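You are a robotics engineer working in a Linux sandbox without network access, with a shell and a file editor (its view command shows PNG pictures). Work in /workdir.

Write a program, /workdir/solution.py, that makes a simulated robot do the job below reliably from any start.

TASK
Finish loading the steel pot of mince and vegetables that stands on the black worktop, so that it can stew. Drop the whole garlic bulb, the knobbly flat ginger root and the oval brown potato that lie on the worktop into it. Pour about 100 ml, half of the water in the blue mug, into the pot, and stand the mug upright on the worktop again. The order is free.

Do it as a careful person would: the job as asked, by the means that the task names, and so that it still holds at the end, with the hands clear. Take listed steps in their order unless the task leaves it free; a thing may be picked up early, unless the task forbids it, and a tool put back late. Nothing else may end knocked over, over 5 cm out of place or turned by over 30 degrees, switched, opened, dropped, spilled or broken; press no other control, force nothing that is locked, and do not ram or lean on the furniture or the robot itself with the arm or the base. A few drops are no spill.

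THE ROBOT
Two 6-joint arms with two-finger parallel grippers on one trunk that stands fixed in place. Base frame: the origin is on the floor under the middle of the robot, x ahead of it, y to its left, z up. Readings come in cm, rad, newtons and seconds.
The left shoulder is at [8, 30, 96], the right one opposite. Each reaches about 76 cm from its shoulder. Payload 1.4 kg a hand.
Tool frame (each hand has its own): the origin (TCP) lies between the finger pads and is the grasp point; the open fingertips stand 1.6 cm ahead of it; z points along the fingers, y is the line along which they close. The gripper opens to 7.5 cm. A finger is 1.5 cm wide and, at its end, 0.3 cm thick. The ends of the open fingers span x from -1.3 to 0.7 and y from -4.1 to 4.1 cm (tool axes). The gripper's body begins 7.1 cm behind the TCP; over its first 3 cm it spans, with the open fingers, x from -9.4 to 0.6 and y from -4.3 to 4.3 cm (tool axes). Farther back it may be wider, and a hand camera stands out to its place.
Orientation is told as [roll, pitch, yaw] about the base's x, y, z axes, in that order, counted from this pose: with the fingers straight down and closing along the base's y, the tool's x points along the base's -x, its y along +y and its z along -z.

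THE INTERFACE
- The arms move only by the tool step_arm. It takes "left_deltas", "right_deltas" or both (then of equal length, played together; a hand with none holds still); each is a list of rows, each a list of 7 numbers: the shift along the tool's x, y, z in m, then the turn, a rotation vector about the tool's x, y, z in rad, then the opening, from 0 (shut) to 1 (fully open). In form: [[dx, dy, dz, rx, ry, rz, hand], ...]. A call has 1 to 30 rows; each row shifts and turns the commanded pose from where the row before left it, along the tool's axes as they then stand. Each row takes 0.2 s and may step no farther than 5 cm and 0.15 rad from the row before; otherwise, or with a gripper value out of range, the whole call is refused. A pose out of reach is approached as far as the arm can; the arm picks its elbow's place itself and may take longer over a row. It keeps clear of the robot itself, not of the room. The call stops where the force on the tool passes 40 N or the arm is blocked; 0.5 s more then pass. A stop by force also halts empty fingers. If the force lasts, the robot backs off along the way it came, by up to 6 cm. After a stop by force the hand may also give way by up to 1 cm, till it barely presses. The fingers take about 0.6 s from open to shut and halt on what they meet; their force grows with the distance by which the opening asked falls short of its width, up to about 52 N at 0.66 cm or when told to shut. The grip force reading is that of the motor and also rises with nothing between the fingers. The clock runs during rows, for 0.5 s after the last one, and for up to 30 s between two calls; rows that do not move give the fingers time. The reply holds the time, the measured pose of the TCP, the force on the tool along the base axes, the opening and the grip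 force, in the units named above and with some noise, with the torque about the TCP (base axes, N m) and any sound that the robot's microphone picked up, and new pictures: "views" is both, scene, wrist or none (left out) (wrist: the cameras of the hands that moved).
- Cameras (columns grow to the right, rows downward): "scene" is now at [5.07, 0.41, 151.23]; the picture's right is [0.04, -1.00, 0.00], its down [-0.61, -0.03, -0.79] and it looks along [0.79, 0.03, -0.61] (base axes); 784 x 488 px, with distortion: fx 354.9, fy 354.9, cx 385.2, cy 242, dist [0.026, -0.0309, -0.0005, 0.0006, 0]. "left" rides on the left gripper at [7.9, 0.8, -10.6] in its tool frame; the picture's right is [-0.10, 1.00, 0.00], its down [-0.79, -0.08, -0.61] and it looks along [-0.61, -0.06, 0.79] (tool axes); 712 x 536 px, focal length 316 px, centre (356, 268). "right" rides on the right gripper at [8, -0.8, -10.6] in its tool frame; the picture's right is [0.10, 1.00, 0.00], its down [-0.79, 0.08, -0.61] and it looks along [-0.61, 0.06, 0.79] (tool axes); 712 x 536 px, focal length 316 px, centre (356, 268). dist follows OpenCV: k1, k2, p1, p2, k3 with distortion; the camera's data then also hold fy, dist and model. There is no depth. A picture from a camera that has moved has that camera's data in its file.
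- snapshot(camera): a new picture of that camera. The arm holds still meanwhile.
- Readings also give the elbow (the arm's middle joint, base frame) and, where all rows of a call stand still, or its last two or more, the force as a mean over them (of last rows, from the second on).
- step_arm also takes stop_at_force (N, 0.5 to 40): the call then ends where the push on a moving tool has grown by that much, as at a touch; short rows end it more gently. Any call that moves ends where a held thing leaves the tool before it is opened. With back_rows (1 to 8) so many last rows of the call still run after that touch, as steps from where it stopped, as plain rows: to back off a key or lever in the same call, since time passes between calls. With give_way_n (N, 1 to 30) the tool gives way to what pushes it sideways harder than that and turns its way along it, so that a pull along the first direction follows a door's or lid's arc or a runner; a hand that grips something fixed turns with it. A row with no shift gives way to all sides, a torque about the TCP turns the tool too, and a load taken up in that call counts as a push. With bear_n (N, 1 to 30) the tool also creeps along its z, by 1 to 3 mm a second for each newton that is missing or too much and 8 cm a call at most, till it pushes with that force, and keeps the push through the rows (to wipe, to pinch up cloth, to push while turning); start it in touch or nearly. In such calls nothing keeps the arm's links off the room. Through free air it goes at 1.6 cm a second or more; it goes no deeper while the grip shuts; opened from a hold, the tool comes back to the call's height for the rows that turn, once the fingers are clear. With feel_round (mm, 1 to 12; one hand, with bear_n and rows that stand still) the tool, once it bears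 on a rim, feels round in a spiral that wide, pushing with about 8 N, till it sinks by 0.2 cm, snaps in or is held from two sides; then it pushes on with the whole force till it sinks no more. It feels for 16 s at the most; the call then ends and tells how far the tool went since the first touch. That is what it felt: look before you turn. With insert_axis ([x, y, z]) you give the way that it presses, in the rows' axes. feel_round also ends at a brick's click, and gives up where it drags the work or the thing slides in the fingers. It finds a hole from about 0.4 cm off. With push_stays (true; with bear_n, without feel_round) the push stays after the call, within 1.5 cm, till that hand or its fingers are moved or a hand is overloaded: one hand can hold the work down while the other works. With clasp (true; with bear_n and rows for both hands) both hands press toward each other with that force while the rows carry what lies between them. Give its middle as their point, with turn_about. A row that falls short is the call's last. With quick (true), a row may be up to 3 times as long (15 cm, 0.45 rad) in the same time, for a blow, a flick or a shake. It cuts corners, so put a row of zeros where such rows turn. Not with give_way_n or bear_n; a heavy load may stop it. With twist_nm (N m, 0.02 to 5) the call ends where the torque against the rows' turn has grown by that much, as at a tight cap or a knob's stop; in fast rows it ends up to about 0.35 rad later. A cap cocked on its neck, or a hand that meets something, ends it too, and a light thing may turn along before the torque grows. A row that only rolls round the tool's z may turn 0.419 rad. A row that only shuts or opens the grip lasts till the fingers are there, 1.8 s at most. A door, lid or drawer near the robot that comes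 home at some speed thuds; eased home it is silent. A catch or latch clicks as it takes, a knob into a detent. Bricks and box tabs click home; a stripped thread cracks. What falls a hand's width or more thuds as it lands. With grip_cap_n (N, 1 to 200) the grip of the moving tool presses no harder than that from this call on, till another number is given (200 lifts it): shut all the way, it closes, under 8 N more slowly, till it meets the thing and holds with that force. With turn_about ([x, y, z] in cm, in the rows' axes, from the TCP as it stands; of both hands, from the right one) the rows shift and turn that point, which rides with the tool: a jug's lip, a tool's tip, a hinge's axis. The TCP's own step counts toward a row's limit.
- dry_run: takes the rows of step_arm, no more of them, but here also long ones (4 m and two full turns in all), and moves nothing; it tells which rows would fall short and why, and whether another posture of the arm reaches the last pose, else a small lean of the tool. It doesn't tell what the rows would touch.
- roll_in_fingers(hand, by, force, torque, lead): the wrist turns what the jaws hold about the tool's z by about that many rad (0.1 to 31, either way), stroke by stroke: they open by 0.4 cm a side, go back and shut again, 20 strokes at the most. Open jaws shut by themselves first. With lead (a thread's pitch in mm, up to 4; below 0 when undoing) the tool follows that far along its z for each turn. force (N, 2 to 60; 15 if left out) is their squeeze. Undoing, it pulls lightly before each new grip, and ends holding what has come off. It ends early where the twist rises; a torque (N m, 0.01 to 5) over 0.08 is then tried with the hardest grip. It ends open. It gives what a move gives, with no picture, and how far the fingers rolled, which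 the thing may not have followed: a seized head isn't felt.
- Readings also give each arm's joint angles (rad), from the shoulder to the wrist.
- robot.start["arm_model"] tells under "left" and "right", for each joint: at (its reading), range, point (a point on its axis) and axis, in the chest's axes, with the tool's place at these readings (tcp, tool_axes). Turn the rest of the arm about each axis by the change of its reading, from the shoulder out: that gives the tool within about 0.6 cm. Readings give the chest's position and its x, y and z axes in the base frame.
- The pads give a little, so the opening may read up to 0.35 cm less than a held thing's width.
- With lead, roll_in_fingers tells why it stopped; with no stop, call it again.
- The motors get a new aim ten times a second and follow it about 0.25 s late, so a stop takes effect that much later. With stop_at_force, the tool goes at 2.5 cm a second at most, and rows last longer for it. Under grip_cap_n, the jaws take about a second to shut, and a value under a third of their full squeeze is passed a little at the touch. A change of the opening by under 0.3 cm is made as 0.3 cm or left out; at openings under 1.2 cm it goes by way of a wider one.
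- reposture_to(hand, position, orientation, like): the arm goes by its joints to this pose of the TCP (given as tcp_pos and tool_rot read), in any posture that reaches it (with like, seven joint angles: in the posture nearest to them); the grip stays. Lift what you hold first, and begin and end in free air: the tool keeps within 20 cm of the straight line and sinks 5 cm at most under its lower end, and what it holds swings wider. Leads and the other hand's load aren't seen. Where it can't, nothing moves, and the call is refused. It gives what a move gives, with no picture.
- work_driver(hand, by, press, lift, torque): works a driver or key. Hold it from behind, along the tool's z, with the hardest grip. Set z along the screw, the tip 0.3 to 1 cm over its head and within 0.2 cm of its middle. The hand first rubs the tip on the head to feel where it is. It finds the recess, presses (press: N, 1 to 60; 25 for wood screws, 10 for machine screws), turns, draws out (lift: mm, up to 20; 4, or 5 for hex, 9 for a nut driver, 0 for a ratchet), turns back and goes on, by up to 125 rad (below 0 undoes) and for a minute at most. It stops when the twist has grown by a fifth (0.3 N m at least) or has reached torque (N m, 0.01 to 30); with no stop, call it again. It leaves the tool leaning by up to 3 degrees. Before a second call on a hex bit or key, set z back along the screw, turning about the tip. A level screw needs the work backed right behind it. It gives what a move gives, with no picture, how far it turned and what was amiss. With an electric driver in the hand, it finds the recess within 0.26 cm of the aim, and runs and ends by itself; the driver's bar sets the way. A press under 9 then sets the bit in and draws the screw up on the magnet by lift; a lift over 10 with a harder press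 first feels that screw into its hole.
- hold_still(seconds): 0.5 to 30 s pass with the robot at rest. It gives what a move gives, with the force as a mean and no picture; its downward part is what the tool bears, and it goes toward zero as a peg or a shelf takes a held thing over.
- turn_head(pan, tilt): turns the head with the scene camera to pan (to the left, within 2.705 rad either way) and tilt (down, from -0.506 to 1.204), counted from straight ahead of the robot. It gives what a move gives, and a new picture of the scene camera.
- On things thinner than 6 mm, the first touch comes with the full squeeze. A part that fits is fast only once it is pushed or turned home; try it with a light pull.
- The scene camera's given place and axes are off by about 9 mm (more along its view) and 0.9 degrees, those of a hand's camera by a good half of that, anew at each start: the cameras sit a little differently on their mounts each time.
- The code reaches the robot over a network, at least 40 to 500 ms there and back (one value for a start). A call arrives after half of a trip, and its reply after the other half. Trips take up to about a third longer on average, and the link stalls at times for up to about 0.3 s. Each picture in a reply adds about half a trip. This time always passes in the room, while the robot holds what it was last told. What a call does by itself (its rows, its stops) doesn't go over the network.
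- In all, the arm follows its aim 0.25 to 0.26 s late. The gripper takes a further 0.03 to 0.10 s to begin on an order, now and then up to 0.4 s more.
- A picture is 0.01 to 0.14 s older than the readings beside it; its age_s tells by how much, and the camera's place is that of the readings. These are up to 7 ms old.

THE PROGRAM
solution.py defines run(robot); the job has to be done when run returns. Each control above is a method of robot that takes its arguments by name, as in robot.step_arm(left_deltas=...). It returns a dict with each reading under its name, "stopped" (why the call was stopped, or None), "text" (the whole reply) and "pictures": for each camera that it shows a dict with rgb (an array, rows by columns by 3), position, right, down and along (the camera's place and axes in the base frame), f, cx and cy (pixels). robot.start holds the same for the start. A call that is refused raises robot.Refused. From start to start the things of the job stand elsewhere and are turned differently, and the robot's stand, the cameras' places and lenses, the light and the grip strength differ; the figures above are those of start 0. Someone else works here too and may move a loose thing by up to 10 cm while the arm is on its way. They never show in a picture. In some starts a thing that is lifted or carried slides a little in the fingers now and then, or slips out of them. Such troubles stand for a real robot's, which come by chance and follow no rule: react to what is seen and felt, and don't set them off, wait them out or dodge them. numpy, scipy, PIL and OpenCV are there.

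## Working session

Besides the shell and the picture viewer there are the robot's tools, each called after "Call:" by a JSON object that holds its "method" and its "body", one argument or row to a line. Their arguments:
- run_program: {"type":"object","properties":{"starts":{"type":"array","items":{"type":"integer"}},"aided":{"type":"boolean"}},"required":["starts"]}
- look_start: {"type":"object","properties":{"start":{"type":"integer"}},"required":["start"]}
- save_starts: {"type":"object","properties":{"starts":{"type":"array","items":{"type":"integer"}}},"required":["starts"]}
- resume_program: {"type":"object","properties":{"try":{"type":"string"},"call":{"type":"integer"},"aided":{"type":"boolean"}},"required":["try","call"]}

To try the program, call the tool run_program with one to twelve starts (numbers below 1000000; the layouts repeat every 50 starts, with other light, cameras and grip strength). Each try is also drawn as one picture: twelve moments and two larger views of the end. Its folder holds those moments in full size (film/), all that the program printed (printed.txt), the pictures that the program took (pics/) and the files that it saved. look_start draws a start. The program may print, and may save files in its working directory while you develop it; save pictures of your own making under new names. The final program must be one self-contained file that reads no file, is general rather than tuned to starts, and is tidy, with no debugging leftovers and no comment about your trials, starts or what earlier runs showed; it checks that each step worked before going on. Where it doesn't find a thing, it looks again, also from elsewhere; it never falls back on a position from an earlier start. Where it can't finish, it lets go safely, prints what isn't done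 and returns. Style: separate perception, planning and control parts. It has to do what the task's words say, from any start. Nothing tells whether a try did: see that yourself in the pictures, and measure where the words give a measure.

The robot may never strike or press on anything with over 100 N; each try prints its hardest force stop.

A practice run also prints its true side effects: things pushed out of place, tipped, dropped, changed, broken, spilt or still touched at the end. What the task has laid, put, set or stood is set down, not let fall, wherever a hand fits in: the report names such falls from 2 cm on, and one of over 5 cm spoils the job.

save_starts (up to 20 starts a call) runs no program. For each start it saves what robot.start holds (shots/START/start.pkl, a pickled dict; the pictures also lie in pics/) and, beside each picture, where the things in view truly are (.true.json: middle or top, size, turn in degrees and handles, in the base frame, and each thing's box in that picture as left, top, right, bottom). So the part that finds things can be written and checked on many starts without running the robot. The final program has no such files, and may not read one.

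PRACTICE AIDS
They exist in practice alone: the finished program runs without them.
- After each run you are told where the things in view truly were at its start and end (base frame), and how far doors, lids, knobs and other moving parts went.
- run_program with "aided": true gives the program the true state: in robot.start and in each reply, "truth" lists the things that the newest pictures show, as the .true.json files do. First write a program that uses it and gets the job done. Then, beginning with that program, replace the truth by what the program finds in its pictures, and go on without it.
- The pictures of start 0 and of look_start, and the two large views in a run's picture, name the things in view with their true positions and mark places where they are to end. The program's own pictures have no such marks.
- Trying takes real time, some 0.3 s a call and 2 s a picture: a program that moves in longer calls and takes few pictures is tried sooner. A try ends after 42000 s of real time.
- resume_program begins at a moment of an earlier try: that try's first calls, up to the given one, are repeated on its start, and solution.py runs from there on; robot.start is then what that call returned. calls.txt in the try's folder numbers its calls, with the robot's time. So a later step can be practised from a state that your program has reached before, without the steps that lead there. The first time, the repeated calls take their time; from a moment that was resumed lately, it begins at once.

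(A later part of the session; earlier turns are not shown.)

```bash
cd /workdir; cat src/40_perception.py
```

```text
# ======================================================================================
# Perception
# ======================================================================================

MAP_STEP = 0.25


class View:
    """A picture without distortion, the camera's pose (right, down, along) and colour maps of it."""

    def __init__(self, picture):
        self.focal = np.array([picture["f"], picture.get("fy", picture["f"])], float)
        self.centre = np.array([picture["cx"], picture["cy"]], float)
        rgb = np.ascontiguousarray(picture["rgb"])
        if picture.get("dist") is not None:
            lens = np.vstack([np.c_[np.diag(self.focal), self.centre], UP])
            rgb = cv2.undistort(rgb, lens, np.array(picture["dist"], float))
        self.rgb = cv2.GaussianBlur(rgb.astype(np.float32), (0, 0), 0.6)
        axes = np.array([picture["right"], picture["down"], picture["along"]], float).T
        self.camera = Pose(np.array(picture["position"], float), Rotation.from_matrix(axes).as_matrix())
        self.hidden = np.zeros(rgb.shape[:2], bool)

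    @property
    def eye(self):
        return self.camera.position

    def project(self, points):
        local = (points - self.eye) @ self.camera.axes
        return local[..., :2] / np.maximum(local[..., 2:], 0.1) * self.focal + self.centre

    def rays(self, pixels):
        flat = (pixels - self.centre) / self.focal
        return unit(np.concatenate([flat, np.ones_like(flat[..., :1])], -1) @ self.camera.axes.T)

    def covered(self, points):
        """The pixels inside the convex outline of these points."""
        mask = np.zeros(self.hidden.shape, np.uint8)
        corners = np.clip(self.project(points), -4000, 4000).astype(np.int32)
        return cv2.fillConvexPoly(mask, cv2.convexHull(corners), 1) > 0

    def lookup(self, image, points):
        """The image's values where the points show, and 0 where they are out of sight."""
        padded = np.pad(np.where(self.hidden, 0, image).astype(np.float32), 1)
        pixels = np.clip(self.project(points) + 1.5, 0, np.array(padded.shape[::-1]) - 1).astype(int)
        return padded[pixels[..., 1], pixels[..., 0]]

    def sample(self, image, pixels):
        """The image's values between pixels, and NaN where they are out of sight."""
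        return ndimage.map_coordinates(np.where(self.hidden, np.nan, image), [pixels[..., 1], pixels[..., 0]],
                                       order=1, mode="constant", cval=np.nan)

    def sees(self, points):
        return self.lookup(~self.hidden, points) > 0

    @cached_property
    def tints(self):
        """Redness and yellowness: log ratios of the channels, counted from the room's greys."""
        logs = np.log(self.rgb + 6)
        tints = logs[..., :2] - logs[..., 1:]
        grey = (self.rgb[..., 1] > 50) & (np.abs(tints).max(-1) < 0.25) & ~self.hidden
        return np.moveaxis(tints - (np.median(tints[grey], 0) if grey.any() else 0), -1, 0)

    @cached_property
    def brightness(self):
        return np.log(self.rgb[..., 0] + 25)

    @cached_property
    def blueness(self):
        return 2 * (self.rgb[..., 2] - self.rgb[..., 0]) / (self.rgb[..., 2] + self.rgb[..., 0] + 25)

    def likeness(self, colour):
        """For each pixel, from -1 to 1, how well it has the colour."""
        red, yellow = self.tints
        dark, bright = np.percentile(self.brightness[~self.hidden], [12, 85])
        light = ramp(self.brightness, dark, bright)
        if colour == "tan":
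            match = ramp(light, 0.1, 0.3) * ramp(yellow, 0.17, 0.3) * ramp(yellow, 0.95, 0.75) * ramp(red, 0.02, 0.1)
        elif colour == "white":
            match = ramp(light, 0.3, 0.55) * ramp(np.abs(yellow), 0.25, 0.15) * ramp(np.abs(red), 0.2, 0.12)
        elif colour == "yellow":
            match = ramp(light, 0.3, 0.5) * ramp(yellow, 0.75, 1.0) * ramp(np.abs(red - 0.1), 0.25, 0.15)
        elif colour == "blue":
            match = ramp(-red - yellow, 0.3, 0.7)
        else:
            match = ramp(cv2.GaussianBlur(np.abs(red - cv2.GaussianBlur(red, (0, 0), 2.5)), (0, 0), 2), 0.03, 0.08)
        return 2 * match - 1


def hide_hand(view, tool, opening):
    """Mark the pixels of a hand camera's view that the hand itself takes up."""
    half = opening / 2
    finger = np.array([(0.75, -0.05, 1.65), (0.75, 0.4, 1.65), (-1.3, -0.05, 1.65), (0.7, 2.7, -5.9),
                       (0.7, 0.0, -6.5), (-9.0, 0.0, -6.0), (0.7, 1.6, -7.2)])
    rail = max(4.6, 6.0 - half)
    parts = [(finger + half * LEFT) * [1, side, 1] for side in (-1, 1)]
    parts.append(np.array([(x, y, z) for x in (0.7, -9.4) for y in (-rail, rail) for z in (-6.0, -12.0)]))
    hand = np.any([view.covered(tool.carry(part)) for part in parts], 0)
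    view.hidden = view.hidden | ndimage.binary_dilation(hand, iterations=3)


def camera_mount(view, tool):
    """The hand camera's pose on the open hand, from where the fingertips show against a light wall."""
    mount = tool.inverse() @ view.camera
    rays = []
    for side in (-1, 1):
        expected = view.project(tool.carry(FINGER_APEX[None] * [1, side, 1]))[0]
        left, top = expected.astype(int) - 36
        patch = view.rgb[top:top + 80, left:left + 72].mean(-1)
        wall, finger = np.median(patch[:8]), np.percentile(patch[-10:], 10)
        labels, count = ndimage.label(patch < (wall + finger) / 2)
        if wall < 1.5 * finger or count == 0:
            return None
        rows, columns = np.nonzero(labels == 1 + np.bincount(labels[-1], minlength=count + 1)[1:].argmax())
        apex = np.array([left + columns[rows <= rows.min() + 2].mean(), top + rows.min() - 0.5])
        rays.append(tool.axes.T @ view.rays(apex))
    reach = np.linalg.lstsq(np.c_[-rays[0], rays[1]], 2 * FINGER_APEX[1] * LEFT, rcond=None)[0]
    position = FINGER_APEX * [1, 0, 1] - (rays[0] * reach[0] + rays[1] * reach[1]) / 2
    return Pose(position, mount.axes) if length(position - mount.position) < 2.5 else None


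def straight_edges(view):
    """For each straight edge, the normal of the plane through it and the camera, and its length."""
    grey = view.rgb.mean(-1)
    contrast = np.log(cv2.GaussianBlur(grey, (0, 0), 0.4) + 25) - np.log(cv2.GaussianBlur(grey, (0, 0), 12) + 25)
    found = cv2.createLineSegmentDetector().detect(np.clip(128 + 260 * contrast, 0, 255).astype(np.uint8))[0]
    ends = np.zeros((0, 2, 2)) if found is None else found.reshape(-1, 2, 2).astype(float)
    shunned = ndimage.binary_dilation(view.hidden | (view.blueness > 0.6), iterations=4)
    shunned[:3] = shunned[-3:] = shunned[:, :3] = shunned[:, -3:] = True
    probes = np.array([[0.8, 0.2], [0.5, 0.5], [0.2, 0.8]]) @ ends
    pixels = np.clip(probes, 0, np.array(grey.shape[::-1]) - 1).astype(int)
    lengths = length(ends[:, 0] - ends[:, 1])
    keep = (lengths > 18) & ~shunned[pixels[..., 1], pixels[..., 0]].any(1)
    return unit(np.cross(view.rays(ends[keep, 0]), view.rays(ends[keep, 1]))), lengths[keep]


def room_correction(view, doubt):
    """The turn that lines the picture's edges (tiles, cupboards) up with the base axes.

    doubt is the spread of the error expected. Returns the rotation vector and its covariance.
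    """
    normals, lengths = straight_edges(view)
    trials = np.stack(combinations(*[np.linspace(-2.6, 2.6, 17) * doubt] * 3), -1)
    misses = np.abs(np.einsum("kij,nj->kni", rotation(trials), normals)).min(-1, initial=1)
    support = (np.minimum(lengths, 120) * np.exp(-(misses / (0.008 + 0.12 * doubt)) ** 2)).sum(-1)
    correction = trials[np.argmax(support - 25 * dot(trials, trials) / doubt ** 2)]
    noise = np.hypot(0.002, 0.25 / lengths)
    for tolerance in (0.015, 0.01, 0.008, 0.006, 0.006, 0.006):
        corrected = normals @ rotation(correction).T
        along = np.eye(3)[np.abs(corrected).argmin(-1)]
        miss, slope = dot(corrected, along), np.cross(corrected, along)
        weight = 1 / (noise * (1 + miss ** 2 / (tolerance ** 2 + noise ** 2))) ** 2
        information = (slope.T * weight) @ slope
        step = np.linalg.solve(information + np.eye(3) / doubt ** 2,
                               slope.T @ (weight * miss) + correction / doubt ** 2)
        correction = rotation_vector(rotation(-step) @ rotation(correction))
    return correction, 4 * np.linalg.inv(information + np.eye(3))


def sight_gaps(view, thing, points):
    """By how much the line of sight to each point misses the thing's balls."""
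    centres = thing.balls[:, :3] - view.eye
    squares = dot(centres, centres) - (unit(points - view.eye) @ centres.T) ** 2
    return (np.sqrt(np.maximum(squares, 0)) - thing.balls[:, 3]).min(-1)


def ball_outline(view, thing):
    """Points round each ball as the camera sees it, their outward directions, and which are on the outline."""
    centres, radii = thing.balls[:, :3] - view.eye, thing.balls[:, 3]
    sight = unit(centres)[:, None]
    side = unit(np.cross(sight, view.camera.axes[:, 1]))
    angles = round_angles(28)[:, None]
    sine = np.minimum(radii / length(centres), 0.9)[:, None, None]
    outward = (np.cos(angles) * side + np.sin(angles) * np.cross(sight, side)) * np.sqrt(1 - sine ** 2) - sight * sine
    points = view.eye + (centres[:, None] + radii[:, None, None] * outward).reshape(-1, 3)
    return points, outward.reshape(-1, 3), sight_gaps(view, thing, points) > -0.02


def rim_outline(view, thing, radius, height):
    """A circle round a vessel's axis, in the same form as ball_outline."""
    radial = bearing(round_angles(72)) @ thing.pose.axes.T
    points = thing.position + height * thing.pose.z + radius * radial
    outward = unit(np.cross(np.cross(thing.pose.z, radial), points - view.eye))
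    return points, outward * np.sign(dot(outward, radial))[:, None], np.ones(72, bool)


def wall_outline(view, mug):
    """The two straight sides of the mug, in the same form as ball_outline."""
    axis = mug.pose.z
    toward = view.eye - mug.position - axis * dot(view.eye - mug.position, axis)
    cosine = min(MUG.radius / length(toward), 0.95)
    sides = np.repeat([-1.0, 1.0], 14)[:, None] * np.cross(axis, unit(toward))
    outward = cosine * unit(toward) + math.sqrt(1 - cosine ** 2) * sides
    depths = np.tile(np.linspace(0.8, 7.0, 14), 2)[:, None]
    return mug.top - depths * axis + (MUG.radius - 0.021 * depths) * outward, outward, np.ones(28, bool)


def outlines(view, thing):
    """A thing's outlines, each with the image that is higher inside of it than outside."""
    if thing.shape is POT:
        return [(view.brightness, rim_outline(view, thing, POT.radius - 0.1, POT.height - 0.25))]
    if thing.shape is MUG:
        return [(view.brightness, rim_outline(view, thing, MUG_WHITE_RADIUS, MUG.height)),
                (view.blueness, wall_outline(view, thing))]
    return [(view.brightness, ball_outline(view, thing))]


def blue_outlines(view, mug):
    """The borders of the mug's blue outer wall, which stay clear in any light: sides, foot and near rim."""
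    toward = bearing(round_angles(72)) @ mug.pose.axes.T @ unit(view.eye - mug.top)
    borders = [wall_outline(view, mug)]
    for circle, away in (((MUG_WHITE_RADIUS, MUG.height), mug.pose.z), (MUG_FOOT, -mug.pose.z)):
        points, across, _ = rim_outline(view, mug, *circle)
        borders.append((points, across * np.sign(across @ away)[:, None], toward > 0.4))
    return [(view.blueness, (points, outward, shown & (sight_gaps(view, mug, points) > 0.5)))
            for points, outward, shown in borders]


def find_edges(view, image, pixels, normals, reach):
    """Along each normal, where within reach the image falls most steeply, and by how much."""
    steps = np.arange(-reach - 1, reach + 1.01, 0.5)
    profiles = view.sample(image, pixels[:, None] + normals[:, None] * steps[:, None])
    falls, steps = np.nan_to_num(profiles[:, :-2] - profiles[:, 2:]), steps[1:-1]
    best = (falls * (1 - 0.3 * (steps / reach) ** 2))[:, 1:-1].argmax(-1) + 1
    before, peak, after = (falls[np.arange(len(best)), best + k] for k in (-1, 0, 1))
    fraction = np.clip((before - after) / np.minimum(before - 2 * peak + after, -1e-6), -1, 1)
    return pixels + normals * (steps[best] + 0.25 * fraction)[:, None], peak


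def standing_freedoms(shape, shift):
    """A standing thing may shift and, unless it is round, turn about the upright."""
    return np.diag([shift, shift, shift, 0, 0, 0.3])[[0, 1, 2] if shape.is_round else [0, 1, 2, 5]]


def fit_outline(view, thing, freedoms, reaches, outlines=outlines):
    """Move a thing till its outline lies on the picture's edges.

    Each row of freedoms is a likely step: a shift and a turn about the thing's foot. reaches are the
    shrinking distances within which edges are sought. Returns the thing and the share of outline that fits.
    """
    def moved(values):
        change = values @ freedoms
        return Thing(thing.shape, Pose(thing.position + change[:3], rotation(change[3:]) @ thing.pose.axes))

    pixel = max(dot(thing.top - view.eye, view.camera.z), 5.0) / view.focal[0]
    values, share = np.zeros(len(freedoms)), 0.0
    for reach in reaches:
        reach = max(reach / pixel, 1.5)
        targets = []
        for image, (points, outward, shown) in outlines(view, moved(values)):
            shown = shown & view.sees(points)
            pixels = view.project(points[shown])
            normals = unit(view.project(points[shown] + 0.1 * outward[shown]) - pixels)
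            edges, strength = find_edges(view, image, pixels, normals, reach)
            targets.append((shown, edges, normals, ramp(strength, 0.02, 0.15)))
        weights = np.concatenate([target[3] for target in targets])
        if weights.sum() < 12:
            return thing, 0.0

        def misses(trial):
            return np.concatenate([dot(view.project(outline[0][shown]) - edges, normals)
                                   for (_, outline), (shown, edges, normals, _) in
                                   zip(outlines(view, moved(trial)), targets)])

        scale = max(reach / 4, 0.5)
        values = least_squares(lambda trial: np.r_[misses(trial) * weights / scale, trial], values,
                               loss="soft_l1" if reach > 8 else "cauchy", max_nfev=12).x
        share = np.mean(np.exp(-(misses(values) / max(1.0, 0.15 / pixel)) ** 2) * (weights > 0.3))
    return moved(values), share


def probes(view, thing, margin):
    """Points that should show the thing's colour and points that should not, margin from its outline."""
    if thing.shape is POT:
        ring = [rim_outline(view, thing, radius, POT.height)[0] for radius in (13.4, 14.2 + margin, 12.6 - margin)]
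        return ring[0], np.vstack(ring[1:])
    if thing.shape is MUG:
        toward = azimuth(thing.pose.axes.T @ (view.eye - thing.position))
        near = bearing(toward + np.linspace(-0.9, 0.9, 9))
        sides, outward, _ = (part[::2] for part in wall_outline(view, thing))
        blue = thing.pose.carry(np.vstack([3.9 * near + (9.4 - 1.3 * margin) * UP, 3.6 * near + 1.5 * margin * UP]))
        other = thing.pose.carry(np.vstack([(3.6 - margin) * bearing(round_angles(18)) + MUG.height * UP,
                                            3.7 * near - 1.5 * margin * UP]))
        low = dot(thing.top - sides, thing.pose.z) > 2.5
        return np.vstack([blue, (sides - margin * outward)[low]]), np.vstack([other, sides + margin * outward])
    points, outward, shown = ball_outline(view, thing)
    stride = max(1, shown.sum() // 36)
    points, outward = points[shown][::stride], outward[shown][::stride]
    return np.vstack([points - margin * outward, thing.balls[:, :3]]), points + margin * outward


def best_placing(view, image, things, spans, step, margin):
    """Try each thing at shifts within spans; the one that best matches the image, and how well (up to 1)."""
    shifts = np.stack(combinations(*[np.arange(-int(span / step), int(span / step) + 1) * step for span in spans]), -1)
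    best = (things[0], -1.0)
    for thing in things:
        inner, outer = probes(view, thing, margin)
        values = view.lookup(image, np.vstack([inner, outer]) + shifts[:, None])
        scores = (values[:, :len(inner)].mean(-1) - values[:, len(inner):].mean(-1)) / 2
        index = np.argmax(scores - 0.002 * length(shifts))
        if scores[index] > best[1]:
            best = (Thing(thing.shape, thing.pose.shifted(shifts[index])), float(scores[index]))
    return best


def colour_spots(view, image, height, size, count, allowed=None):
    """Places on the worktop over which the image has its strongest patches of about this size."""
    x, y = np.meshgrid(np.arange(25.0, 100.0, 0.5), np.arange(-80.0, 65.0, 0.5), indexing="ij")
    places = np.stack([x, y, np.full_like(x, WORKTOP_Z)], -1)
    seen = np.maximum(view.lookup(image, places + height * UP), 0)
    patches = ndimage.gaussian_filter(seen, 0.6 * size) - 0.8 * ndimage.gaussian_filter(seen, 1.6 * size)
    peaks = (patches == ndimage.maximum_filter(patches, int(2 * size))) & (patches > 0.08)
    if allowed is not None:
        peaks &= allowed(places)
    return places[peaks][np.argsort(-patches[peaks])[:count]]


def vessel_pixels(view, vessel, grow=0.0):
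    return view.covered(np.vstack([rim_outline(view, vessel, vessel.shape.radius + grow, height)[0]
                                   for height in (0.0, vessel.shape.height)]))


def with_handles(view, vessel, beside, before=0.0, trust=0.0):
    """The vessel turned so that its handles lie where the images show them, beside its body or before it.

    Where they show in neither, trust favours the line along which they were thought to lie.
    """
    body = vessel_pixels(view, vessel, 0.2)
    yaws = round_angles(120)
    points = Pose(vessel.position, about(UP, yaws)).carry(vessel.shape.balls[:, :3])
    in_front = dot(points - vessel.position, level_part(view.eye - vessel.position)) > 0
    scores = view.lookup(np.where(body, 0, beside), points) + in_front * view.lookup(np.where(body, before, 0), points)
    agreement = bearing(yaws) @ vessel.pose.axes[:, 0]
    scores = ndimage.gaussian_filter1d(scores.sum(-1), 1.0, mode="wrap") + trust * (agreement ** 2 + 0.2 * agreement)
    return standing(vessel.shape, vessel.position, yaws[np.argmax(scores)])


def ridges(view):
    """From -1 to 1, how much brighter each pixel is than its surroundings."""
    fine = cv2.GaussianBlur(view.brightness, (0, 0), 0.8) - cv2.GaussianBlur(view.brightness, (0, 0), 4.0)
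    return np.clip(fine / 0.15, -1, 1)


def fit_on_worktop(view, thing):
    """Fit a thing seen from afar, then slide it along the line of sight till it stands on the worktop."""
    thing, share = fit_outline(view, thing, standing_freedoms(thing.shape, 1.5), (0.7, 0.4, 0.3))
    sight = thing.top - view.eye
    return Thing(thing.shape, thing.pose.shifted(sight * (WORKTOP_Z - thing.position[2]) / sight[2])), share


def find_pot(view, last_seen=None):
    """The pot, found by its bright rim round its speckled filling or near where it was last seen, or None."""
    bright = ridges(view)
    spots = list(colour_spots(view, view.likeness("speckled"), POT.filled_to, 16.0, 3))
    for spot in spots if last_seen is None else [last_seen.position, *spots]:
        trials = [standing(POT, spot + nearer * unit(view.eye - spot)) for nearer in (-4, -2, 0, 2, 4)]
        pot, score = best_placing(view, bright, trials, (8, 6, 0), 0.35, 0.4)
        if score > 0.3:
            pot, share = fit_on_worktop(view, pot)
            if share > 0.5:
                wire = 2 * ramp(ndimage.maximum_filter(bright, 3), 0.2, 0.8) - 1
                return with_handles(view, pot, wire, np.minimum(wire, 0.5))
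    return None


def find_moved_pot(view, pot):
    """The pot, if its rim, which an arm may partly hide, shows somewhere else than it did; else None."""
    found, score = best_placing(view, ridges(view), [pot], (11, 11, 0), 0.35, 0.4)
    return found if score > 0.2 and length(found.position - pot.position) > 1.5 else None


def patches_in_pot(view, pot, colour):
    """A map, in steps of MAP_STEP round the pot's middle, of smooth light patches on its filling."""
    steps = np.arange(-POT.radius, POT.radius, MAP_STEP)
    offsets = np.stack(np.meshgrid(steps, steps, [POT.filled_to + 2.0], indexing="ij"), -1)[:, :, 0]
    places = pot.position + offsets
    at_rim = places + (view.eye - places) * (pot.top - places)[..., 2:] / (view.eye - places)[..., 2:]
    inside = (length(offsets[..., :2]) < POT.radius - 1.5) & (length(at_rim - pot.top) < POT.radius - 1.3)
    light = view.lookup(view.brightness, places)
    smooth = view.lookup(np.minimum(view.likeness(colour), -view.likeness("speckled")), places) > 0
    return inside & smooth & (light > np.percentile(light[inside], 40) + 0.2)


def find_new_in_pot(before, after, food, pot):
    """The food, if a patch of its colour has appeared in the pot from one map to the other, or None."""
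    new = ndimage.binary_opening(after & ~ndimage.binary_dilation(before), np.ones((4, 4)))
    if new.sum() * MAP_STEP ** 2 < 3.0:
        return None
    x, y = np.median(np.argwhere(new), 0) * MAP_STEP - POT.radius
    return standing(food, pot.position + [x, y, POT.filled_to - 1.0])


def find_mug(view):
    blue = view.likeness("blue")
    placings = [best_placing(view, blue, [standing(MUG, spot)], (5, 4, 0), 0.3, 0.5)
                for spot in colour_spots(view, blue, 4.0, 7.0, 4)]
    for mug, score in sorted(placings, key=lambda placing: -placing[1]):
        if score > 0.55:
            mug, share = fit_on_worktop(view, mug)
            if share > 0.4:
                return with_handles(view, standing(MUG, mug.position, azimuth(mug.position - view.eye)), blue, trust=1.0)
    return None


def find_bottle(view):
    """The oil bottle, found by its yellow label; it only matters as something to keep clear of."""
    spots = colour_spots(view, view.likeness("yellow"), 9.5, 7.0, 1)
    return standing(BOTTLE, spots[0] + 3.5 * unit(level_part(spots[0] - view.eye))) if len(spots) else None


def find_food(view, food, pot, others):
    """The food as it lies on the worktop, near the pot and clear of the other things, or None."""
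    image = view.likeness(food.colour)
    for vessel in (thing for thing in [pot, *others] if thing.shape.radius):
        image = np.where(view.covered(rim_outline(view, vessel, vessel.shape.radius, vessel.shape.height)[0]), 0, image)

    def allowed(places):
        distance = length(places - pot.position)
        free = [length(places - thing.position) > 3.0 + thing.shape.radius for thing in others]
        return np.all([distance > POT.radius, distance < 52.0, *free], 0)

    ways = [(food, [0.0], 0.0)] if food.is_round else [
        (shape, yaws, odds) for shape, odds in ((food, 0.0), (overturned(food), -0.08))
        for yaws in round_angles(24).reshape(2, 12)]
    placings = [(*best_placing(view, image, [standing(shape, spot, yaw) for yaw in yaws], (1.6, 1.6, 0), 0.4, 0.4), odds)
                for spot in colour_spots(view, image, food.height / 2, 5.5, 6, allowed) for shape, yaws, odds in ways]
    best, best_match = None, 1.3
    for thing, score, odds in sorted(placings, key=lambda placing: -placing[1])[:4]:
        thing, share = fit_on_worktop(view, thing)
        if score + share + odds > best_match:
            best, best_match = thing, score + share + odds
    return best


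def find_again(view, thing, span):
    """A thing in a hand camera's view, within span of where it is expected, or None."""
    image = cv2.GaussianBlur(view.likeness(thing.shape.colour).astype(np.float32), (0, 0), 1.5)
    best, best_match = None, 0.85
    for turns in [[0.0]] if thing.shape.is_round else [[-0.25, 0.0, 0.25], [math.pi]]:
        trials = [Thing(thing.shape, Pose(thing.position, about(UP, turn) @ thing.pose.axes)) for turn in turns]
        found, _ = best_placing(view, image, trials, (span,) * 3, 0.45, 0.55)
        found, score = best_placing(view, image, [found], (0.6,) * 3, 0.15, 0.35)
        found, share = fit_outline(view, found, standing_freedoms(thing.shape, 1.0), (0.6, 0.35, 0.2, 0.15))
        if score + share > best_match:
            best, best_match = found, score + share + 0.05
    return best


def find_held_mug(view, mug, just_taken):
    """The mug in the fingers, or None; all in the tool frame.

    Once the fingers have centred it, it can only slide off their wedge and swing about the pinch.
    """
    pinch = FINGERTIP - 1.5 * OFF_THE_FINGERS

    def freedoms(thing):
        shifts = np.eye(3) if just_taken else OFF_THE_FINGERS[None]
        turns = np.array([0.1 * LEFT, 0.03 * np.cross(LEFT, thing.pose.z)])
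        return np.block([[shifts, 0 * shifts], [np.cross(turns, thing.position - pinch), turns]])

    image = cv2.GaussianBlur(view.likeness("blue").astype(np.float32), (0, 0), 1.5)
    slipped = [Thing(MUG, Pose(pinch + slide * OFF_THE_FINGERS, about(LEFT, swing)) @ mug.pose.shifted(-pinch))
               for slide, swing in zip(*combinations(np.arange(-0.6, 2.0, 0.3), np.linspace(-0.5, 0.5, 15)))]
    best, best_share = None, 0.35
    for trial in (mug, best_placing(view, image, slipped, (0, 0, 0), 1.0, 0.35)[0]):
        found, share = fit_outline(view, trial, freedoms(trial), (0.7, 0.4, 0.25, 0.2), blue_outlines)
        if share > best_share:
            best, best_share = found, share + 0.05
    return best


def find_water(view, mug, least, most):
    """The water in the standing mug, from where its green tint begins on the far wall, or None."""
    angles = azimuth(mug.position - view.eye) + np.linspace(-1.2, 1.2, 80)
    depths = np.arange(depth_of_water(most), depth_of_water(least), 0.04)
    wall = mug.top + MUG_INNER_RADIUS * bearing(angles) - depths[:, None, None] * UP
    at_rim = wall + (view.eye - wall) * depths[:, None, None] / (view.eye - wall)[..., 2:]
    open_to_view = (length(at_rim - mug.top) < MUG_INNER_RADIUS - 0.2) | (depths[:, None] < 2.0)
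    redness = np.where(open_to_view, view.sample(view.tints[0], view.project(wall)), np.nan)
    redness = redness[:-2] + redness[1:-1] + redness[2:]
    falls = np.ma.masked_invalid(redness[:-6] - redness[6:]) / 3
    strength = np.ma.median(falls, 1).filled(0) * (falls.count(1) >= 12)
    best = int(np.argmax(strength))
    return water_at_depth(depths[best + 4]) if strength[best] > 0.018 else None
```

```bash
cd /workdir; cat src/50_planning.py
```

```text
# ======================================================================================
# Planning
# ======================================================================================

ROUTE_GAP = 3.0
TIP_CLEARANCE = 0.1
PINCH_RADIUS = 3.35
PINCH_WIDTH = 0.7
PINCH_OPENING = 3.6
TILT_RESERVE = math.radians(7)
SWING_RESERVE = math.radians(4)
INFEASIBLE = 100.0
RANDOM = np.random.default_rng(0)


def beyond(sideways, upward):
    """Signed distance to a box's corner, from the signed distances to its side and to its top."""
    return np.hypot(np.maximum(sideways, 0), np.maximum(upward, 0)) + np.minimum(np.maximum(sideways, upward), 0)


def distance_to(thing, points):
    """Distance from each point to a standing thing; only a lower bound for points that are far off."""
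    shape = thing.shape
    offsets = points - thing.position
    radial, height = np.hypot(offsets[..., 0], offsets[..., 1]), offsets[..., 2]
    distance = np.full(radial.shape, 100.0)
    if shape.radius:
        wall = beyond(np.abs(radial - shape.radius + shape.wall / 2) - shape.wall / 2, height - shape.height)
        distance = np.minimum(wall, beyond(radial - shape.radius, height - shape.filled_to))
    if len(shape.balls):
        extent = (length(shape.balls[:, :2]) + shape.balls[:, 3]).max()
        near = (radial < extent + 7) & (height < shape.height + 7)
        to_balls = (length(points[near][:, None] - thing.balls[:, :3]) - thing.balls[:, 3]).min(-1)
        distance[near] = np.minimum(distance[near], to_balls)
    return distance


def clearance(linkage, joints, riders, things, worktop=True):
    """The least gap between the arm, with what rides on its tool, and the things and the worktop."""
    centres, radii = linkage.body(joints, riders)
    gaps = [distance_to(thing, centres) for thing in things]
    gaps.append(centres[..., 2] - WORKTOP_Z if worktop else np.full(centres.shape[:-1], 100.0))
    return (np.min(gaps, 0) - radii).min(-1)


def riders_with(opening, held=None):
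    """Balls for the hand and for what it holds (a thing in the tool frame)."""
    if held is None:
        return hand_balls(opening)
    balls = carried_balls(held)
    return np.vstack([hand_balls(opening), np.c_[held.pose.carry(balls[:, :3]), balls[:, 3]]])


def with_pot_filled(things, height):
    return [Thing(replace(POT, filled_to=height), thing.pose) if thing.shape is POT else thing for thing in things]


def shortfall(values, wanted):
    return np.maximum(wanted - values, 0)


def minimise(cost, ranges):
    """Random search that narrows round its best finds. cost takes one array for each range."""
    low, high = np.array(ranges, float).T
    samples = RANDOM.uniform(low, high, (8000, len(low)))
    for spread in (0.12, 0.08, 0.05, 0.03, 0.015, 0.0):
        costs = cost(*samples.T)
        order = np.argsort(costs)[:16]
        best = samples[order]
        near = best[RANDOM.integers(0, 16, 500)] + spread * (high - low) * RANDOM.normal(size=(500, len(low)))
        samples = np.vstack([best, np.clip(near, low, high)])
    return best[0], costs[order[0]]


def strain_cost(linkage, joints, load):
    """The cost of holding a load in these postures: for a stretched elbow and for joints that lag."""
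    spare = linkage.most_lag - linkage.lag(joints, load)
    return INFEASIBLE * (spare < 0) + 3 * (shortfall(spare, 0.04) / 0.04) ** 2 + 16 * shortfall(joints[..., 2], 0.95) ** 2


def posture_cost(linkage, joints, riders, things, least_gap, wanted_gap):
    """The cost of series of postures: INFEASIBLE or more where one is out of reach or has too little room."""
    margins = linkage.margin(joints).min(-1)
    gaps = np.zeros(len(joints))
    reached = margins > 0.02
    gaps[reached] = clearance(linkage, joints[reached], riders, things).min(-1)
    return (INFEASIBLE * ((gaps < least_gap) + 2 * ~reached + 20 * shortfall(margins, 0.02))
            + 8 * shortfall(margins, 0.15) + 2 * (shortfall(gaps, wanted_gap) / (wanted_gap - least_gap)) ** 2)


def straight_path(linkage, start, goal, count=16):
    """Postures along the straight way between two tool poses."""
    steps = np.linspace(0, 1, count)[:, None]
    turn = rotation_vector(goal.axes @ start.axes.T)
    return linkage.joints(Pose(start.position + steps * (goal.position - start.position),
                               rotation(steps * turn) @ start.axes))


def plan_route(linkage, start, goal, riders, things, penalty=None):
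    """A smooth path between two postures that keeps clear of the things; None if there is none.

    penalty(tool poses) tells how far each pose breaks a further rule; above 1 it is forbidden.
    """
    def curves(bends, count):
        t = np.linspace(0, 1, count)[:, None]
        return (start + t * (goal - start) + 3 * t * (1 - t) ** 2 * bends[..., :1, :]
                + 3 * t ** 2 * (1 - t) * bends[..., 1:, :])

    def faults(paths):
        poses = linkage.pose(paths)
        extra = np.zeros(paths.shape[:-1]) if penalty is None else penalty(poses)
        return clearance(linkage, paths, riders, things), linkage.margin(paths), extra, poses

    end_gap, end_margin = (values.min() for values in faults(np.array([start, goal]))[:2])
    best, spread = np.zeros((2, 6)), np.array([0.25, 0.3, 0.35, 0.35, 0.15, 0.15])
    for attempt in range(14):
        bends = best + spread * RANDOM.normal(size=(48, 2, 6)) * RANDOM.uniform(0.1, 1.0, (48, 1, 1))
        bends[0] = best
        gaps, margins, extra, poses = faults(curves(bends, 26))
        costs = (3 * shortfall(gaps, ROUTE_GAP) ** 2 + 60 * shortfall(gaps, min(1.0, end_gap))
                 + 2000 * shortfall(margins, min(0.0, end_margin)) + 40 * extra).mean(-1)
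        costs += 0.08 * length(np.diff(poses.position, axis=1)).sum(-1) + (bends ** 2).sum((1, 2))
        best, spread = bends[np.argmin(costs)], spread * 0.92
        path = curves(best, 60)
        gaps, margins, extra, _ = faults(path)
        safe = gaps.min() > min(0.6, end_gap - 0.3) and margins.min() > min(0.0, end_margin) - 0.04 and extra.max() < 1
        if safe and (attempt >= 5 or gaps.min() > ROUTE_GAP):
            return path
    return None


@dataclass(frozen=True, eq=False)
class Grip:
    """A way to take a thing: the tool's pose, the direction in which it backs off, and the width pinched."""
    pose: Pose
    retreat: np.ndarray
    width: float
    cost: float

    @property
    def opening(self):
        return opening_for(self.width)

    def backed_off(self, distance):
        return self.pose.shifted(distance * self.retreat)


def opening_for(width):
    return float(np.clip(width + 2.4, PINCH_OPENING, FULL_OPENING))


def usable_grips(linkage, thing, others, poses, retreats, width, costs, backs):
    """Those of the given grips that can be reached and approached, with what that costs added."""
    stops = [poses.shifted(back * retreats) for back in backs] + [poses.shifted(1.2 * UP)]
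    joints = np.stack([linkage.joints(stop) for stop in stops], 1)
    margins = linkage.margin(joints).min(-1)
    kept = np.flatnonzero(margins > 0.02)
    hand = hand_balls(opening_for(width))
    gaps = clearance(linkage, joints[kept], hand, others, worktop=False).min(-1)
    own_gaps = clearance(linkage, joints[kept, :-1], hand, [thing], worktop=False).min(-1)
    floor_gaps = clearance(linkage, joints[kept, 0], hand[hand[:, 2] < -3], [])
    costs = (costs[kept] + 1.5 * shortfall(gaps, 1.6) ** 2 + 1.5 * shortfall(np.minimum(own_gaps, floor_gaps), 1.0) ** 2
             + 6 * shortfall(margins[kept], 0.2) + 0.1 * joints[kept, 0, 5] ** 2 + 0.2 * joints[kept, 0, 4] ** 2)
    return [Grip(poses[index], retreats[index], width, cost)
            for index, cost, gap in zip(kept, costs, np.min([gaps, own_gaps, floor_gaps], 0)) if gap > 0.05]


def nearest_grip(grips, pose):
    """A good one of the grips that differs little from the pose, or None."""
    changes = [length(rotation_vector(grip.pose.axes @ pose.axes.T)) + length(grip.pose.position - pose.position) / 8
               for grip in grips]
    near = [(grip.cost + 15 * change, grip) for grip, change in zip(grips, changes) if change < 0.7]
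    return min(near, key=lambda choice: choice[0])[1] if near else None


def food_grips(linkage, food, hold, others):
    """Grips at one of a food's holds, as deep between the fingers as the worktop allows."""
    along = azimuth(food.pose.axes[:, 0]) + hold.along
    headings = round_angles(36) if food.shape.is_round else along + np.array([0, math.pi])
    heading, pitch, lean = combinations(headings, np.radians(np.arange(-25, 61, 5)), np.radians(np.arange(-25, 26, 5)))
    axes = about(UP, heading) @ about(FORWARD, lean) @ tool_axes(0.0, pitch)
    target = food.pose.carry(np.array([hold.point]))[0]
    corners = np.array([(x, side * (opening_for(hold.width) / 2 + 0.3), 0) for x in (-1, 1) for side in (-1, 1)])
    inward = np.array([-0.3, 0, -1.0])
    to_low_corner = -np.clip(axes[:, 2, :1], -0.4, 0.4) * FORWARD
    lowest = (axes[:, 2] @ corners.T).min(-1) - dot(axes[:, 2], to_low_corner)
    room, rise = target[2] + lowest - WORKTOP_Z - TIP_CLEARANCE, axes[:, 2] @ inward
    depth = np.clip(room / rise, 0.3, 1.6)
    raised = shortfall(room, depth * rise)
    positions = target - turned(axes, FINGERTIP + to_low_corner + depth[:, None] * inward) + raised[:, None] * UP
    costs = (hold.cost + 6 * lean ** 2 + 1.5 * (pitch - 0.3) ** 2 + 4 * raised
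             + 0.5 * shortfall(depth, 1.5) + 2 * shortfall(depth, 1.0))
    return usable_grips(linkage, food, others, Pose(positions, axes), -axes[..., 2], hold.width, costs, (0, 2, 4.5, 7))


def mug_grips(linkage, mug, others):
    """Pinches of the mug's wall from above, one finger inside and one outside.

    The fingers are wedges, so the part of them below the rim is centred on the place that is pinched.
    """
    where, sense, pitch, depth = combinations(round_angles(48), [-1, 1], np.radians(np.arange(10, 61, 5)), [3.0, 2.4])
    heading = where + sense * math.pi / 2
    axes = tool_axes(heading, pitch)
    ahead = 0.25 + depth / 2 * (np.tan(pitch) - np.tan(FINGER_WEDGE - pitch))
    tips = mug.top + PINCH_RADIUS * bearing(where) + ahead[:, None] * bearing(heading) - depth[:, None] * UP
    retreats = UP - np.tan(shortfall(0.2, pitch))[:, None] * bearing(heading)
    costs = 2 * (pitch - FINGER_WEDGE / 2) ** 2 + 10 * shortfall(0.7, pitch) + (3.0 - depth)
    poses = Pose(tips - axes @ FINGERTIP, axes)
    return usable_grips(linkage, mug, others, poses, retreats, PINCH_WIDTH, costs, (0, 1.5, 3.7, 6.0))


def plan_grips(linkage, thing, others):
    """The ways to take a thing, the best first."""
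    if thing.shape is MUG:
        grips = mug_grips(linkage, thing, others)
    else:
        grips = [grip for hold in thing.shape.holds for grip in food_grips(linkage, thing, hold, others)]
    return sorted(grips, key=lambda grip: grip.cost)


def plan_release(linkage, held, opening, pot, things):
    """The posture that lets a held food go as low in the pot as the hand fits (or None), and its cost."""
    shape, riders = held.shape, riders_with(opening, held)
    middle = held.pose.carry(shape.height / 2 * UP[None])[0]
    extent = (length(shape.balls[:, :2]) + shape.balls[:, 3]).max()
    lowest = POT.filled_to + shape.height / 2 + 0.5
    things = with_pot_filled(things, POT.filled_to - 1.5)

    def tool(radial, where, height, heading, pitch, roll):
        spots = pot.position + radial[..., None] * bearing(where) + height[..., None] * UP
        axes = tool_axes(azimuth(spots - linkage.base) + heading, pitch, roll)
        return Pose(spots - axes @ middle, axes)

    def cost(radial, where, height, *angles):
        tools = tool(radial, where, height, *angles)
        jaw_slope = np.abs(tools.axes[:, 2, 1])
        return (height - lowest + 0.1 * radial + 2 * jaw_slope + 40 * shortfall(0.3, jaw_slope)
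                + posture_cost(linkage, linkage.joints(tools)[:, None], riders, things, 0.9, 2.0))

    best, least = minimise(cost, [(0, POT.radius - POT.wall - extent - 1.0), (-4, 4), (lowest, lowest + 10),
                                  (-0.6, 0.6), (0, 1.5), (-0.8, 0.8)])
    return (linkage.joints(tool(*best)) if least < INFEASIBLE else None), least


def plan_view(linkage, mount, target, things, misfit):
    """A posture with the target in the hand camera's view, or None; misfit rates the eye's offset from it."""
    def eyes_and_joints(heading, pitch, roll, across, down, distance):
        axes = tool_axes(azimuth(target - linkage.base) + heading, pitch, roll)
        sight = unit(np.stack([across, down, np.ones_like(down)], -1))
        eyes = -distance[..., None] * turned(axes @ mount.axes, sight)
        return eyes, linkage.joints(Pose(target + eyes - axes @ mount.position, axes))

    def cost(*values):
        eyes, joints = eyes_and_joints(*values)
        return (misfit(eyes) + 0.15 * length(eyes) + 0.8 * np.abs(joints[:, 4:]).sum(-1)
                + posture_cost(linkage, joints[:, None], hand_balls(FULL_OPENING), things, 2.5, 4.0))

    best, least = minimise(cost, [(-0.8, 0.8), (0, 1.4), (-2, 2), (-0.4, 0.4), (-0.5, -0.25), (15, 26)])
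    return eyes_and_joints(*best)[1] if least < INFEASIBLE else None


def plan_water_view(linkage, mount, mug, things, depth_seen):
    """A view about this far down the mug's inner wall, with the handle to one side."""
    def misfit(eyes):
        seen = 2 * MUG_INNER_RADIUS * eyes[:, 2] / np.maximum(length(level_part(eyes)) - MUG_INNER_RADIUS, 1)
        return np.abs(seen - depth_seen) + 5 * shortfall(0.5, np.abs(unit(level_part(eyes)) @ mug.pose.axes[:, 0]))

    return plan_view(linkage, mount, mug.top, things, misfit)


def plan_pot_view(linkage, mount, pot, things):
    """A view of the part of the pot's filling that its near wall hides from the head."""
    inward = unit(level_part(pot.position))
    target = pot.position - (POT.radius - 4.0) * inward + POT.filled_to * UP
    return plan_view(linkage, mount, target, things, lambda eyes: 15 * shortfall(unit(eyes) @ inward, -0.15))


@dataclass(frozen=True, eq=False)
class Pour:
    """Where the lip stays, the direction in which the mug tips, and the lip's angle from the handle."""
    lip: np.ndarray
    direction: float
    lip_angle: float

    def mug_pose(self, tilt):
        axes = about(bearing(self.direction + math.pi / 2), tilt) @ about(UP, self.direction - self.lip_angle)
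        return Pose(self.lip - turned(axes, MUG_WHITE_RADIUS * bearing(self.lip_angle) + MUG.height * UP), axes)

    def tool(self, held, tilt):
        return self.mug_pose(tilt) @ held.pose.inverse()


def pour_cost(linkage, pour, held, waters, things):
    """What it takes of the arm to tip the mug, which keeps the first of two amounts, down to the second."""
    first_tilt, last_tilt = tilt_keeping(waters[0]) - TILT_RESERVE, tilt_keeping(waters[1]) + SWING_RESERVE
    joints = np.stack([linkage.joints(pour.tool(held, np.full(len(pour.lip), tilt)))
                       for tilt in np.linspace(first_tilt, last_tilt, 3)], 1)
    strains = [strain_cost(linkage, joints[:, k], mug_load(held, water))
               for k, water in enumerate(np.linspace(*waters, 3))]
    return (np.max(strains, 0) + 0.3 * (joints[:, 1, 4:] ** 2).sum(-1)
            + posture_cost(linkage, joints, riders_with(1.0, held), things, 1.2, 3.0))


def plan_pour(linkage, held, waters, pot, things):
    """A way to tip the held mug over the pot (or None), and its cost."""
    pinch, things = azimuth(held.pose.inverse().position), with_pot_filled(things, POT.filled_to + 3.0)

    def pours(radial, where, height, direction, from_pinch):
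        lips = pot.top + radial[..., None] * bearing(where) + height[..., None] * UP
        return Pour(lips, direction, pinch + from_pinch)

    def cost(radial, where, height, direction, from_pinch):
        pour = pours(radial, where, height, direction, from_pinch)
        landing = length(level_part(pour.lip + 2.0 * bearing(direction) - pot.position))
        heel = length(level_part(pour.lip - 8.0 * bearing(direction) - pot.position))
        return (0.25 * height + (landing / 6) ** 2 + 20 * shortfall(8.5, landing) + 0.2 * shortfall(10.0, heel)
                + 0.7 * (1 + np.cos(from_pinch)) + 3 * shortfall(0.2, np.cos(pour.lip_angle))
                + pour_cost(linkage, pour, held, waters, things))

    best, least = minimise(cost, [(0, 9), (-4, 4), (3, 14), (0, TURN), (1.2, TURN - 1.2)])
    return (pours(*best) if least < INFEASIBLE else None), least


def plan_carry(linkage, start, goal, riders, held, pot, things, most_tilt):
    """A route for a held thing that keeps it back from the worktop's edge.

    It tilts no more than most_tilt, and less till it is over the pot.
    """
    foremost = (linkage.pose(np.array([start, goal])) @ held.pose).position[:, 0].min() - 0.5

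    def penalty(tools):
        poses = tools @ held.pose
        tilts = angle_between(poses.z, UP)
        outside = ramp(length(level_part(poses.position + held.shape.height * poses.z - pot.position)), 7.0, 12.0)
        return (shortfall(most_tilt, tilts) / 0.03 + 0.3 * outside * ramp(tilts, most_tilt - 0.35, most_tilt)
                + 0.1 * ramp(poses.position[..., 0], foremost, foremost - 4.0))

    return plan_route(linkage, start, goal, riders, things, penalty)


def plan_stand(linkage, held, load, home, front, things):
    """The tool's pose that stands a held thing at its home or, if need be, close by, and its cost.

    The worktop is known to reach as far forward as front.
    """
    def tools(x, y, turn):
        shifts = x[..., None] * FORWARD + y[..., None] * LEFT
        return Pose(home.position + shifts, about(UP, turn) @ home.pose.axes) @ held.pose.inverse()

    def cost(x, y, turn):
        joints = np.stack([linkage.joints(tools(x, y, turn).shifted(z * UP)) for z in (0.0, 2.0)], 1)
        gaps = clearance(linkage, joints[:, 0], riders_with(PINCH_OPENING, held), things, worktop=False)
        return (0.5 * np.hypot(x, y) + turn ** 2 + 4 * shortfall(gaps, 2.0) + 0.5 * strain_cost(linkage, joints[:, 1], load)
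                + 30 * shortfall(linkage.margin(joints).min(-1), 0.08))

    room = max(home.position[0] - front - MUG.radius, 0.0)
    best, least = minimise(cost, [(-min(room, 6.0), 0.5), (-6.0, 6.0), (-0.8, 0.8)])
    return tools(*best), least


def handover_place(linkage, mug, pot, front):
    """The mug as it would stand beside the pot near the worktop's edge, where both hands reach it."""
    ahead = front + MUG.radius - pot.position[0]
    beside = math.sqrt(max((POT.radius + MUG.radius + 3.0) ** 2 - ahead ** 2, 0.0))
    place = pot.position + ahead * FORWARD + math.copysign(beside, mug.position[1] - pot.position[1]) * LEFT
    turn = azimuth(place - linkage.base) - azimuth(mug.position - linkage.base)
    return standing(MUG, place, azimuth(mug.pose.axes[:, 0]) + turn)
```

```bash
cd /workdir; cat src/60_control.py
```

```text
# ======================================================================================
# Control
# ======================================================================================

ROW_SECONDS = 0.2
LANDMARK_TOLERANCE = 1.7


class Mishap(Exception):
    """A step did not work out as it should have."""


def required(value, problem):
    if value is None:
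        raise Mishap(problem)
    return value


class Arm:
    """Moves one arm along planned postures, and learns from its camera where the hand truly is.

    The true joint angles differ from those read by offsets, and the scene as the head saw it is shifted
    against the arm; a Kalman filter tracks both. The soft joints are commanded ahead of the aim by what
    the load, the friction and the last error call for.
    """
    FRICTION = np.radians([0.22, 0.42, 0.35, 0.3, 0.18, 0.22])

    def __init__(self, robot, side):
        self.robot, self.side = robot, side
        self.motors, self.linkage = Linkage(side), Linkage(side)
        self.reply = robot.start
        self.command = self.read_pose
        self.opening = FULL_OPENING
        self.mount = self.read_pose.inverse() @ View(robot.start["pictures"][side]).camera
        self.lead, self.way = np.zeros((2, 6))
        self.doubt = np.diag(np.r_[np.radians([1.5, 1.0, 1.0, 3.0, 3.0, 3.5]), 1.0, 1.0, 0.5] ** 2)
        self.load = NO_LOAD
        self.tolerance = LANDMARK_TOLERANCE

    def reading(self, name):
        return self.reply[f"{self.side}_{name}"]

    @property
    def read_pose(self):
        axes = Rotation.from_euler("xyz", self.reading("tool_rot")).as_matrix() @ FINGERS_DOWN
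        return Pose(np.array(self.reading("tcp_pos"), float), axes)

    @property
    def joints(self):
        return self.motors.joints(self.read_pose) + self.linkage.offsets

    @property
    def tool(self):
        return self.linkage.pose(self.joints)

    @property
    def width(self):
        return self.reading("width")

    def command_for(self, joints, sag):
        """The pose to command so that the joints come to rest in this posture."""
        return self.motors.pose(joints - self.linkage.offsets - sag + self.lead + self.FRICTION * self.way)

    def play(self, poses, **options):
        """Send the tool through these commanded poses, one row for each."""
        rows, grip = [], np.clip(self.opening / FULL_OPENING, 0, 1)
        for pose in poses:
            step = self.command.inverse() @ pose
            turn = rotation_vector(step.axes)
            count = max(1, math.ceil(length(step.position) / 4.5), math.ceil(length(turn) / 0.14))
            for k in range(count):
                shift = rotation(-turn * k / count) @ step.position / count / 100
                rows.append([float(value) for value in (*shift, *(turn / count), grip)])
            self.command = pose
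        for first in range(0, len(rows), 30):
            try:
                self.reply = self.robot.step_arm(**{f"{self.side}_deltas": rows[first:first + 30]}, **options)
                reason = self.reply["stopped"]
            except self.robot.Refused as refusal:
                reason = str(refusal)
            if reason:
                self.take_up_after_stop(reason)
                raise Mishap(f"the {self.side} arm was stopped ({reason})")

    def take_up_after_stop(self, reason):
        """A stop drops the command to where the tool was, and a load that is left bends the joints anew."""
        if "left the tool" in reason:
            self.load = NO_LOAD
        if self.load[3] and "blocked" in reason:
            lag = self.linkage.lag(self.joints, self.load)
            self.linkage.most_lag = np.clip(lag + 0.01, 0.09, self.linkage.most_lag)
        self.way = np.sign(self.linkage.sag(self.joints, self.load))
        self.infer_command()

    def infer_command(self):
        """Take the command to be what holds the arm, free in the air, where it is."""
        self.lead = np.zeros(6)
        self.command = self.command_for(self.joints, self.linkage.sag(self.joints, self.load))

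    def follow(self, path, speed=18.0, turn_speed=0.5, load=None, rest=0):
        """Go along a path of postures, easing in and out; the load changes to the given one on the way."""
        poses = self.linkage.pose(path)
        turns = length(rotation_vector(poses.axes[1:] @ np.swapaxes(poses.axes[:-1], 1, 2)))
        steps = np.maximum(length(np.diff(poses.position, axis=0)) / speed, turns / turn_speed)
        times = np.cumsum(np.r_[0, steps + 1e-6])
        load = self.load if load is None else load
        count = max(math.ceil(1.4 * times[-1] / ROW_SECONDS) + 1, 2 if load is self.load else 6)
        lead, previous, commands = self.lead, path[0], []
        for part in np.arange(1, count + 1) / count:
            eased = part - 0.7 * math.sin(TURN * part) / TURN
            joints = np.array([np.interp(eased * times[-1], times, column) for column in path.T])
            self.way = np.clip(self.way + (joints - previous) / 0.002, -1, 1)
            self.lead = lead * (0.4 + 0.6 * math.exp(-length(joints - path[0]) / 0.4))
            sag = (1 - eased) * self.linkage.sag(joints, self.load) + eased * self.linkage.sag(joints, load)
            commands.append(self.command_for(joints, sag))
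            previous = joints
        self.load = load
        self.play(commands + commands[-1:] * rest)

    def settle(self, goal, tolerance=0.2, tries=4):
        """Work off what is left of the error at a posture. Returns the remaining distance of the TCP."""
        aim = self.linkage.pose(goal)
        for attempt in range(tries + 1):
            miss = length(self.tool.position - aim.position)
            twist = length(rotation_vector(self.tool.axes @ aim.axes.T))
            if (miss < tolerance and twist < 0.06 * tolerance) or attempt == tries:
                return miss
            self.lead = np.clip(self.lead + 0.7 * (goal - self.joints), -0.06, 0.06)
            self.follow(np.array([goal, goal]))

    def move_straight(self, goal, speed=6.0, **options):
        path = straight_path(self.linkage, self.tool, goal)
        if self.linkage.margin(path[-1]) < -0.15:
            raise Mishap(f"the {self.side} arm cannot reach that far")
        self.follow(path, speed, **options)
        return path[-1]

    def shut(self, squeeze=200.0):
        self.opening = 0.0
        self.play([self.command] * 5, grip_cap_n=squeeze)

    def open(self, opening, rows=1):
        """Open the fingers, evenly over this many rows."""
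        for self.opening in np.linspace(self.width, opening, rows + 1)[1:]:
            self.play([self.command] * (1 + 2 // rows))

    def wait(self, seconds):
        self.play([self.command] * max(1, round(seconds / ROW_SECONDS)))

    def picture(self):
        self.play([self.command], views="wrist")
        return View(self.reply["pictures"][self.side])

    def calibrate_camera(self):
        """With the open hand before the tiled wall: find the camera's mount and the hand's true bearing."""
        view = self.picture()
        mount = camera_mount(view, self.read_pose)
        if mount is not None:
            self.mount = mount
        self.level(view)
        return mount is not None

    def look(self):
        return self.level(self.picture())

    def level(self, view):
        """Correct the hand's orientation by the room's straight edges in its view, and place the view."""
        view.camera = self.tool @ self.mount
        hide_hand(view, self.tool, self.width)
        slopes = np.c_[self.linkage.jacobian(self.joints, self.tool.position)[3:], np.zeros((3, 3))]
        self.doubt[:6, :6] += np.eye(6) * 0.005 ** 2
        doubt = math.sqrt(np.trace(slopes @ self.doubt @ slopes.T) / 3)
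        correction, noise = room_correction(view, doubt)
        self.learn(slopes, correction, noise + np.eye(3) * 0.004 ** 2)
        view.camera = self.tool @ self.mount
        return view

    def locate(self, view, thing):
        """Find a standing thing in this arm's view and use it as a landmark. Returns it as seen.

        A thing that is well off its place may have been moved. Only if it is still off after the head
        has looked again is the error taken to be the arm's.
        """
        slopes = np.c_[self.linkage.jacobian(self.joints, thing.position)[:3], np.eye(3)]
        self.doubt[6:, 6:] += np.eye(3) * 0.25 ** 2
        seen = required(find_again(view, thing, 3.2), f"the {thing.shape.name} is not where it was")
        error, noise = thing.position - seen.position, np.diag([0.45, 0.45, 0.05]) ** 2
        if length(error) > self.tolerance:
            self.tolerance += LANDMARK_TOLERANCE
            self.doubt[6:, 6:] += np.eye(3) * 0.7 ** 2
            raise Mishap(f"the {thing.shape.name} is {length(error):.1f} cm from where it was")
        self.tolerance = LANDMARK_TOLERANCE
        in_view = view.camera.inverse() @ seen.pose
        self.learn(slopes, error, noise)
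        view.camera = self.tool @ self.mount
        pose = view.camera @ in_view
        return standing(thing.shape, pose.position, azimuth(pose.axes[:, 0]))

    def learn(self, slopes, error, noise):
        gain = self.doubt @ slopes.T @ np.linalg.inv(slopes @ self.doubt @ slopes.T + noise)
        change = gain @ error
        self.linkage.offsets = self.linkage.offsets + change[:6]
        self.linkage.base = self.linkage.base + change[6:]
        self.doubt = self.doubt - gain @ slopes @ self.doubt


def head_view(robot, pan, tilt):
    """A levelled picture of the scene camera."""
    view = View(robot.turn_head(pan=pan, tilt=tilt)["pictures"]["scene"])
    view.camera = Pose(view.eye, rotation(room_correction(view, 0.018)[0]) @ view.camera.axes)
    return view
```

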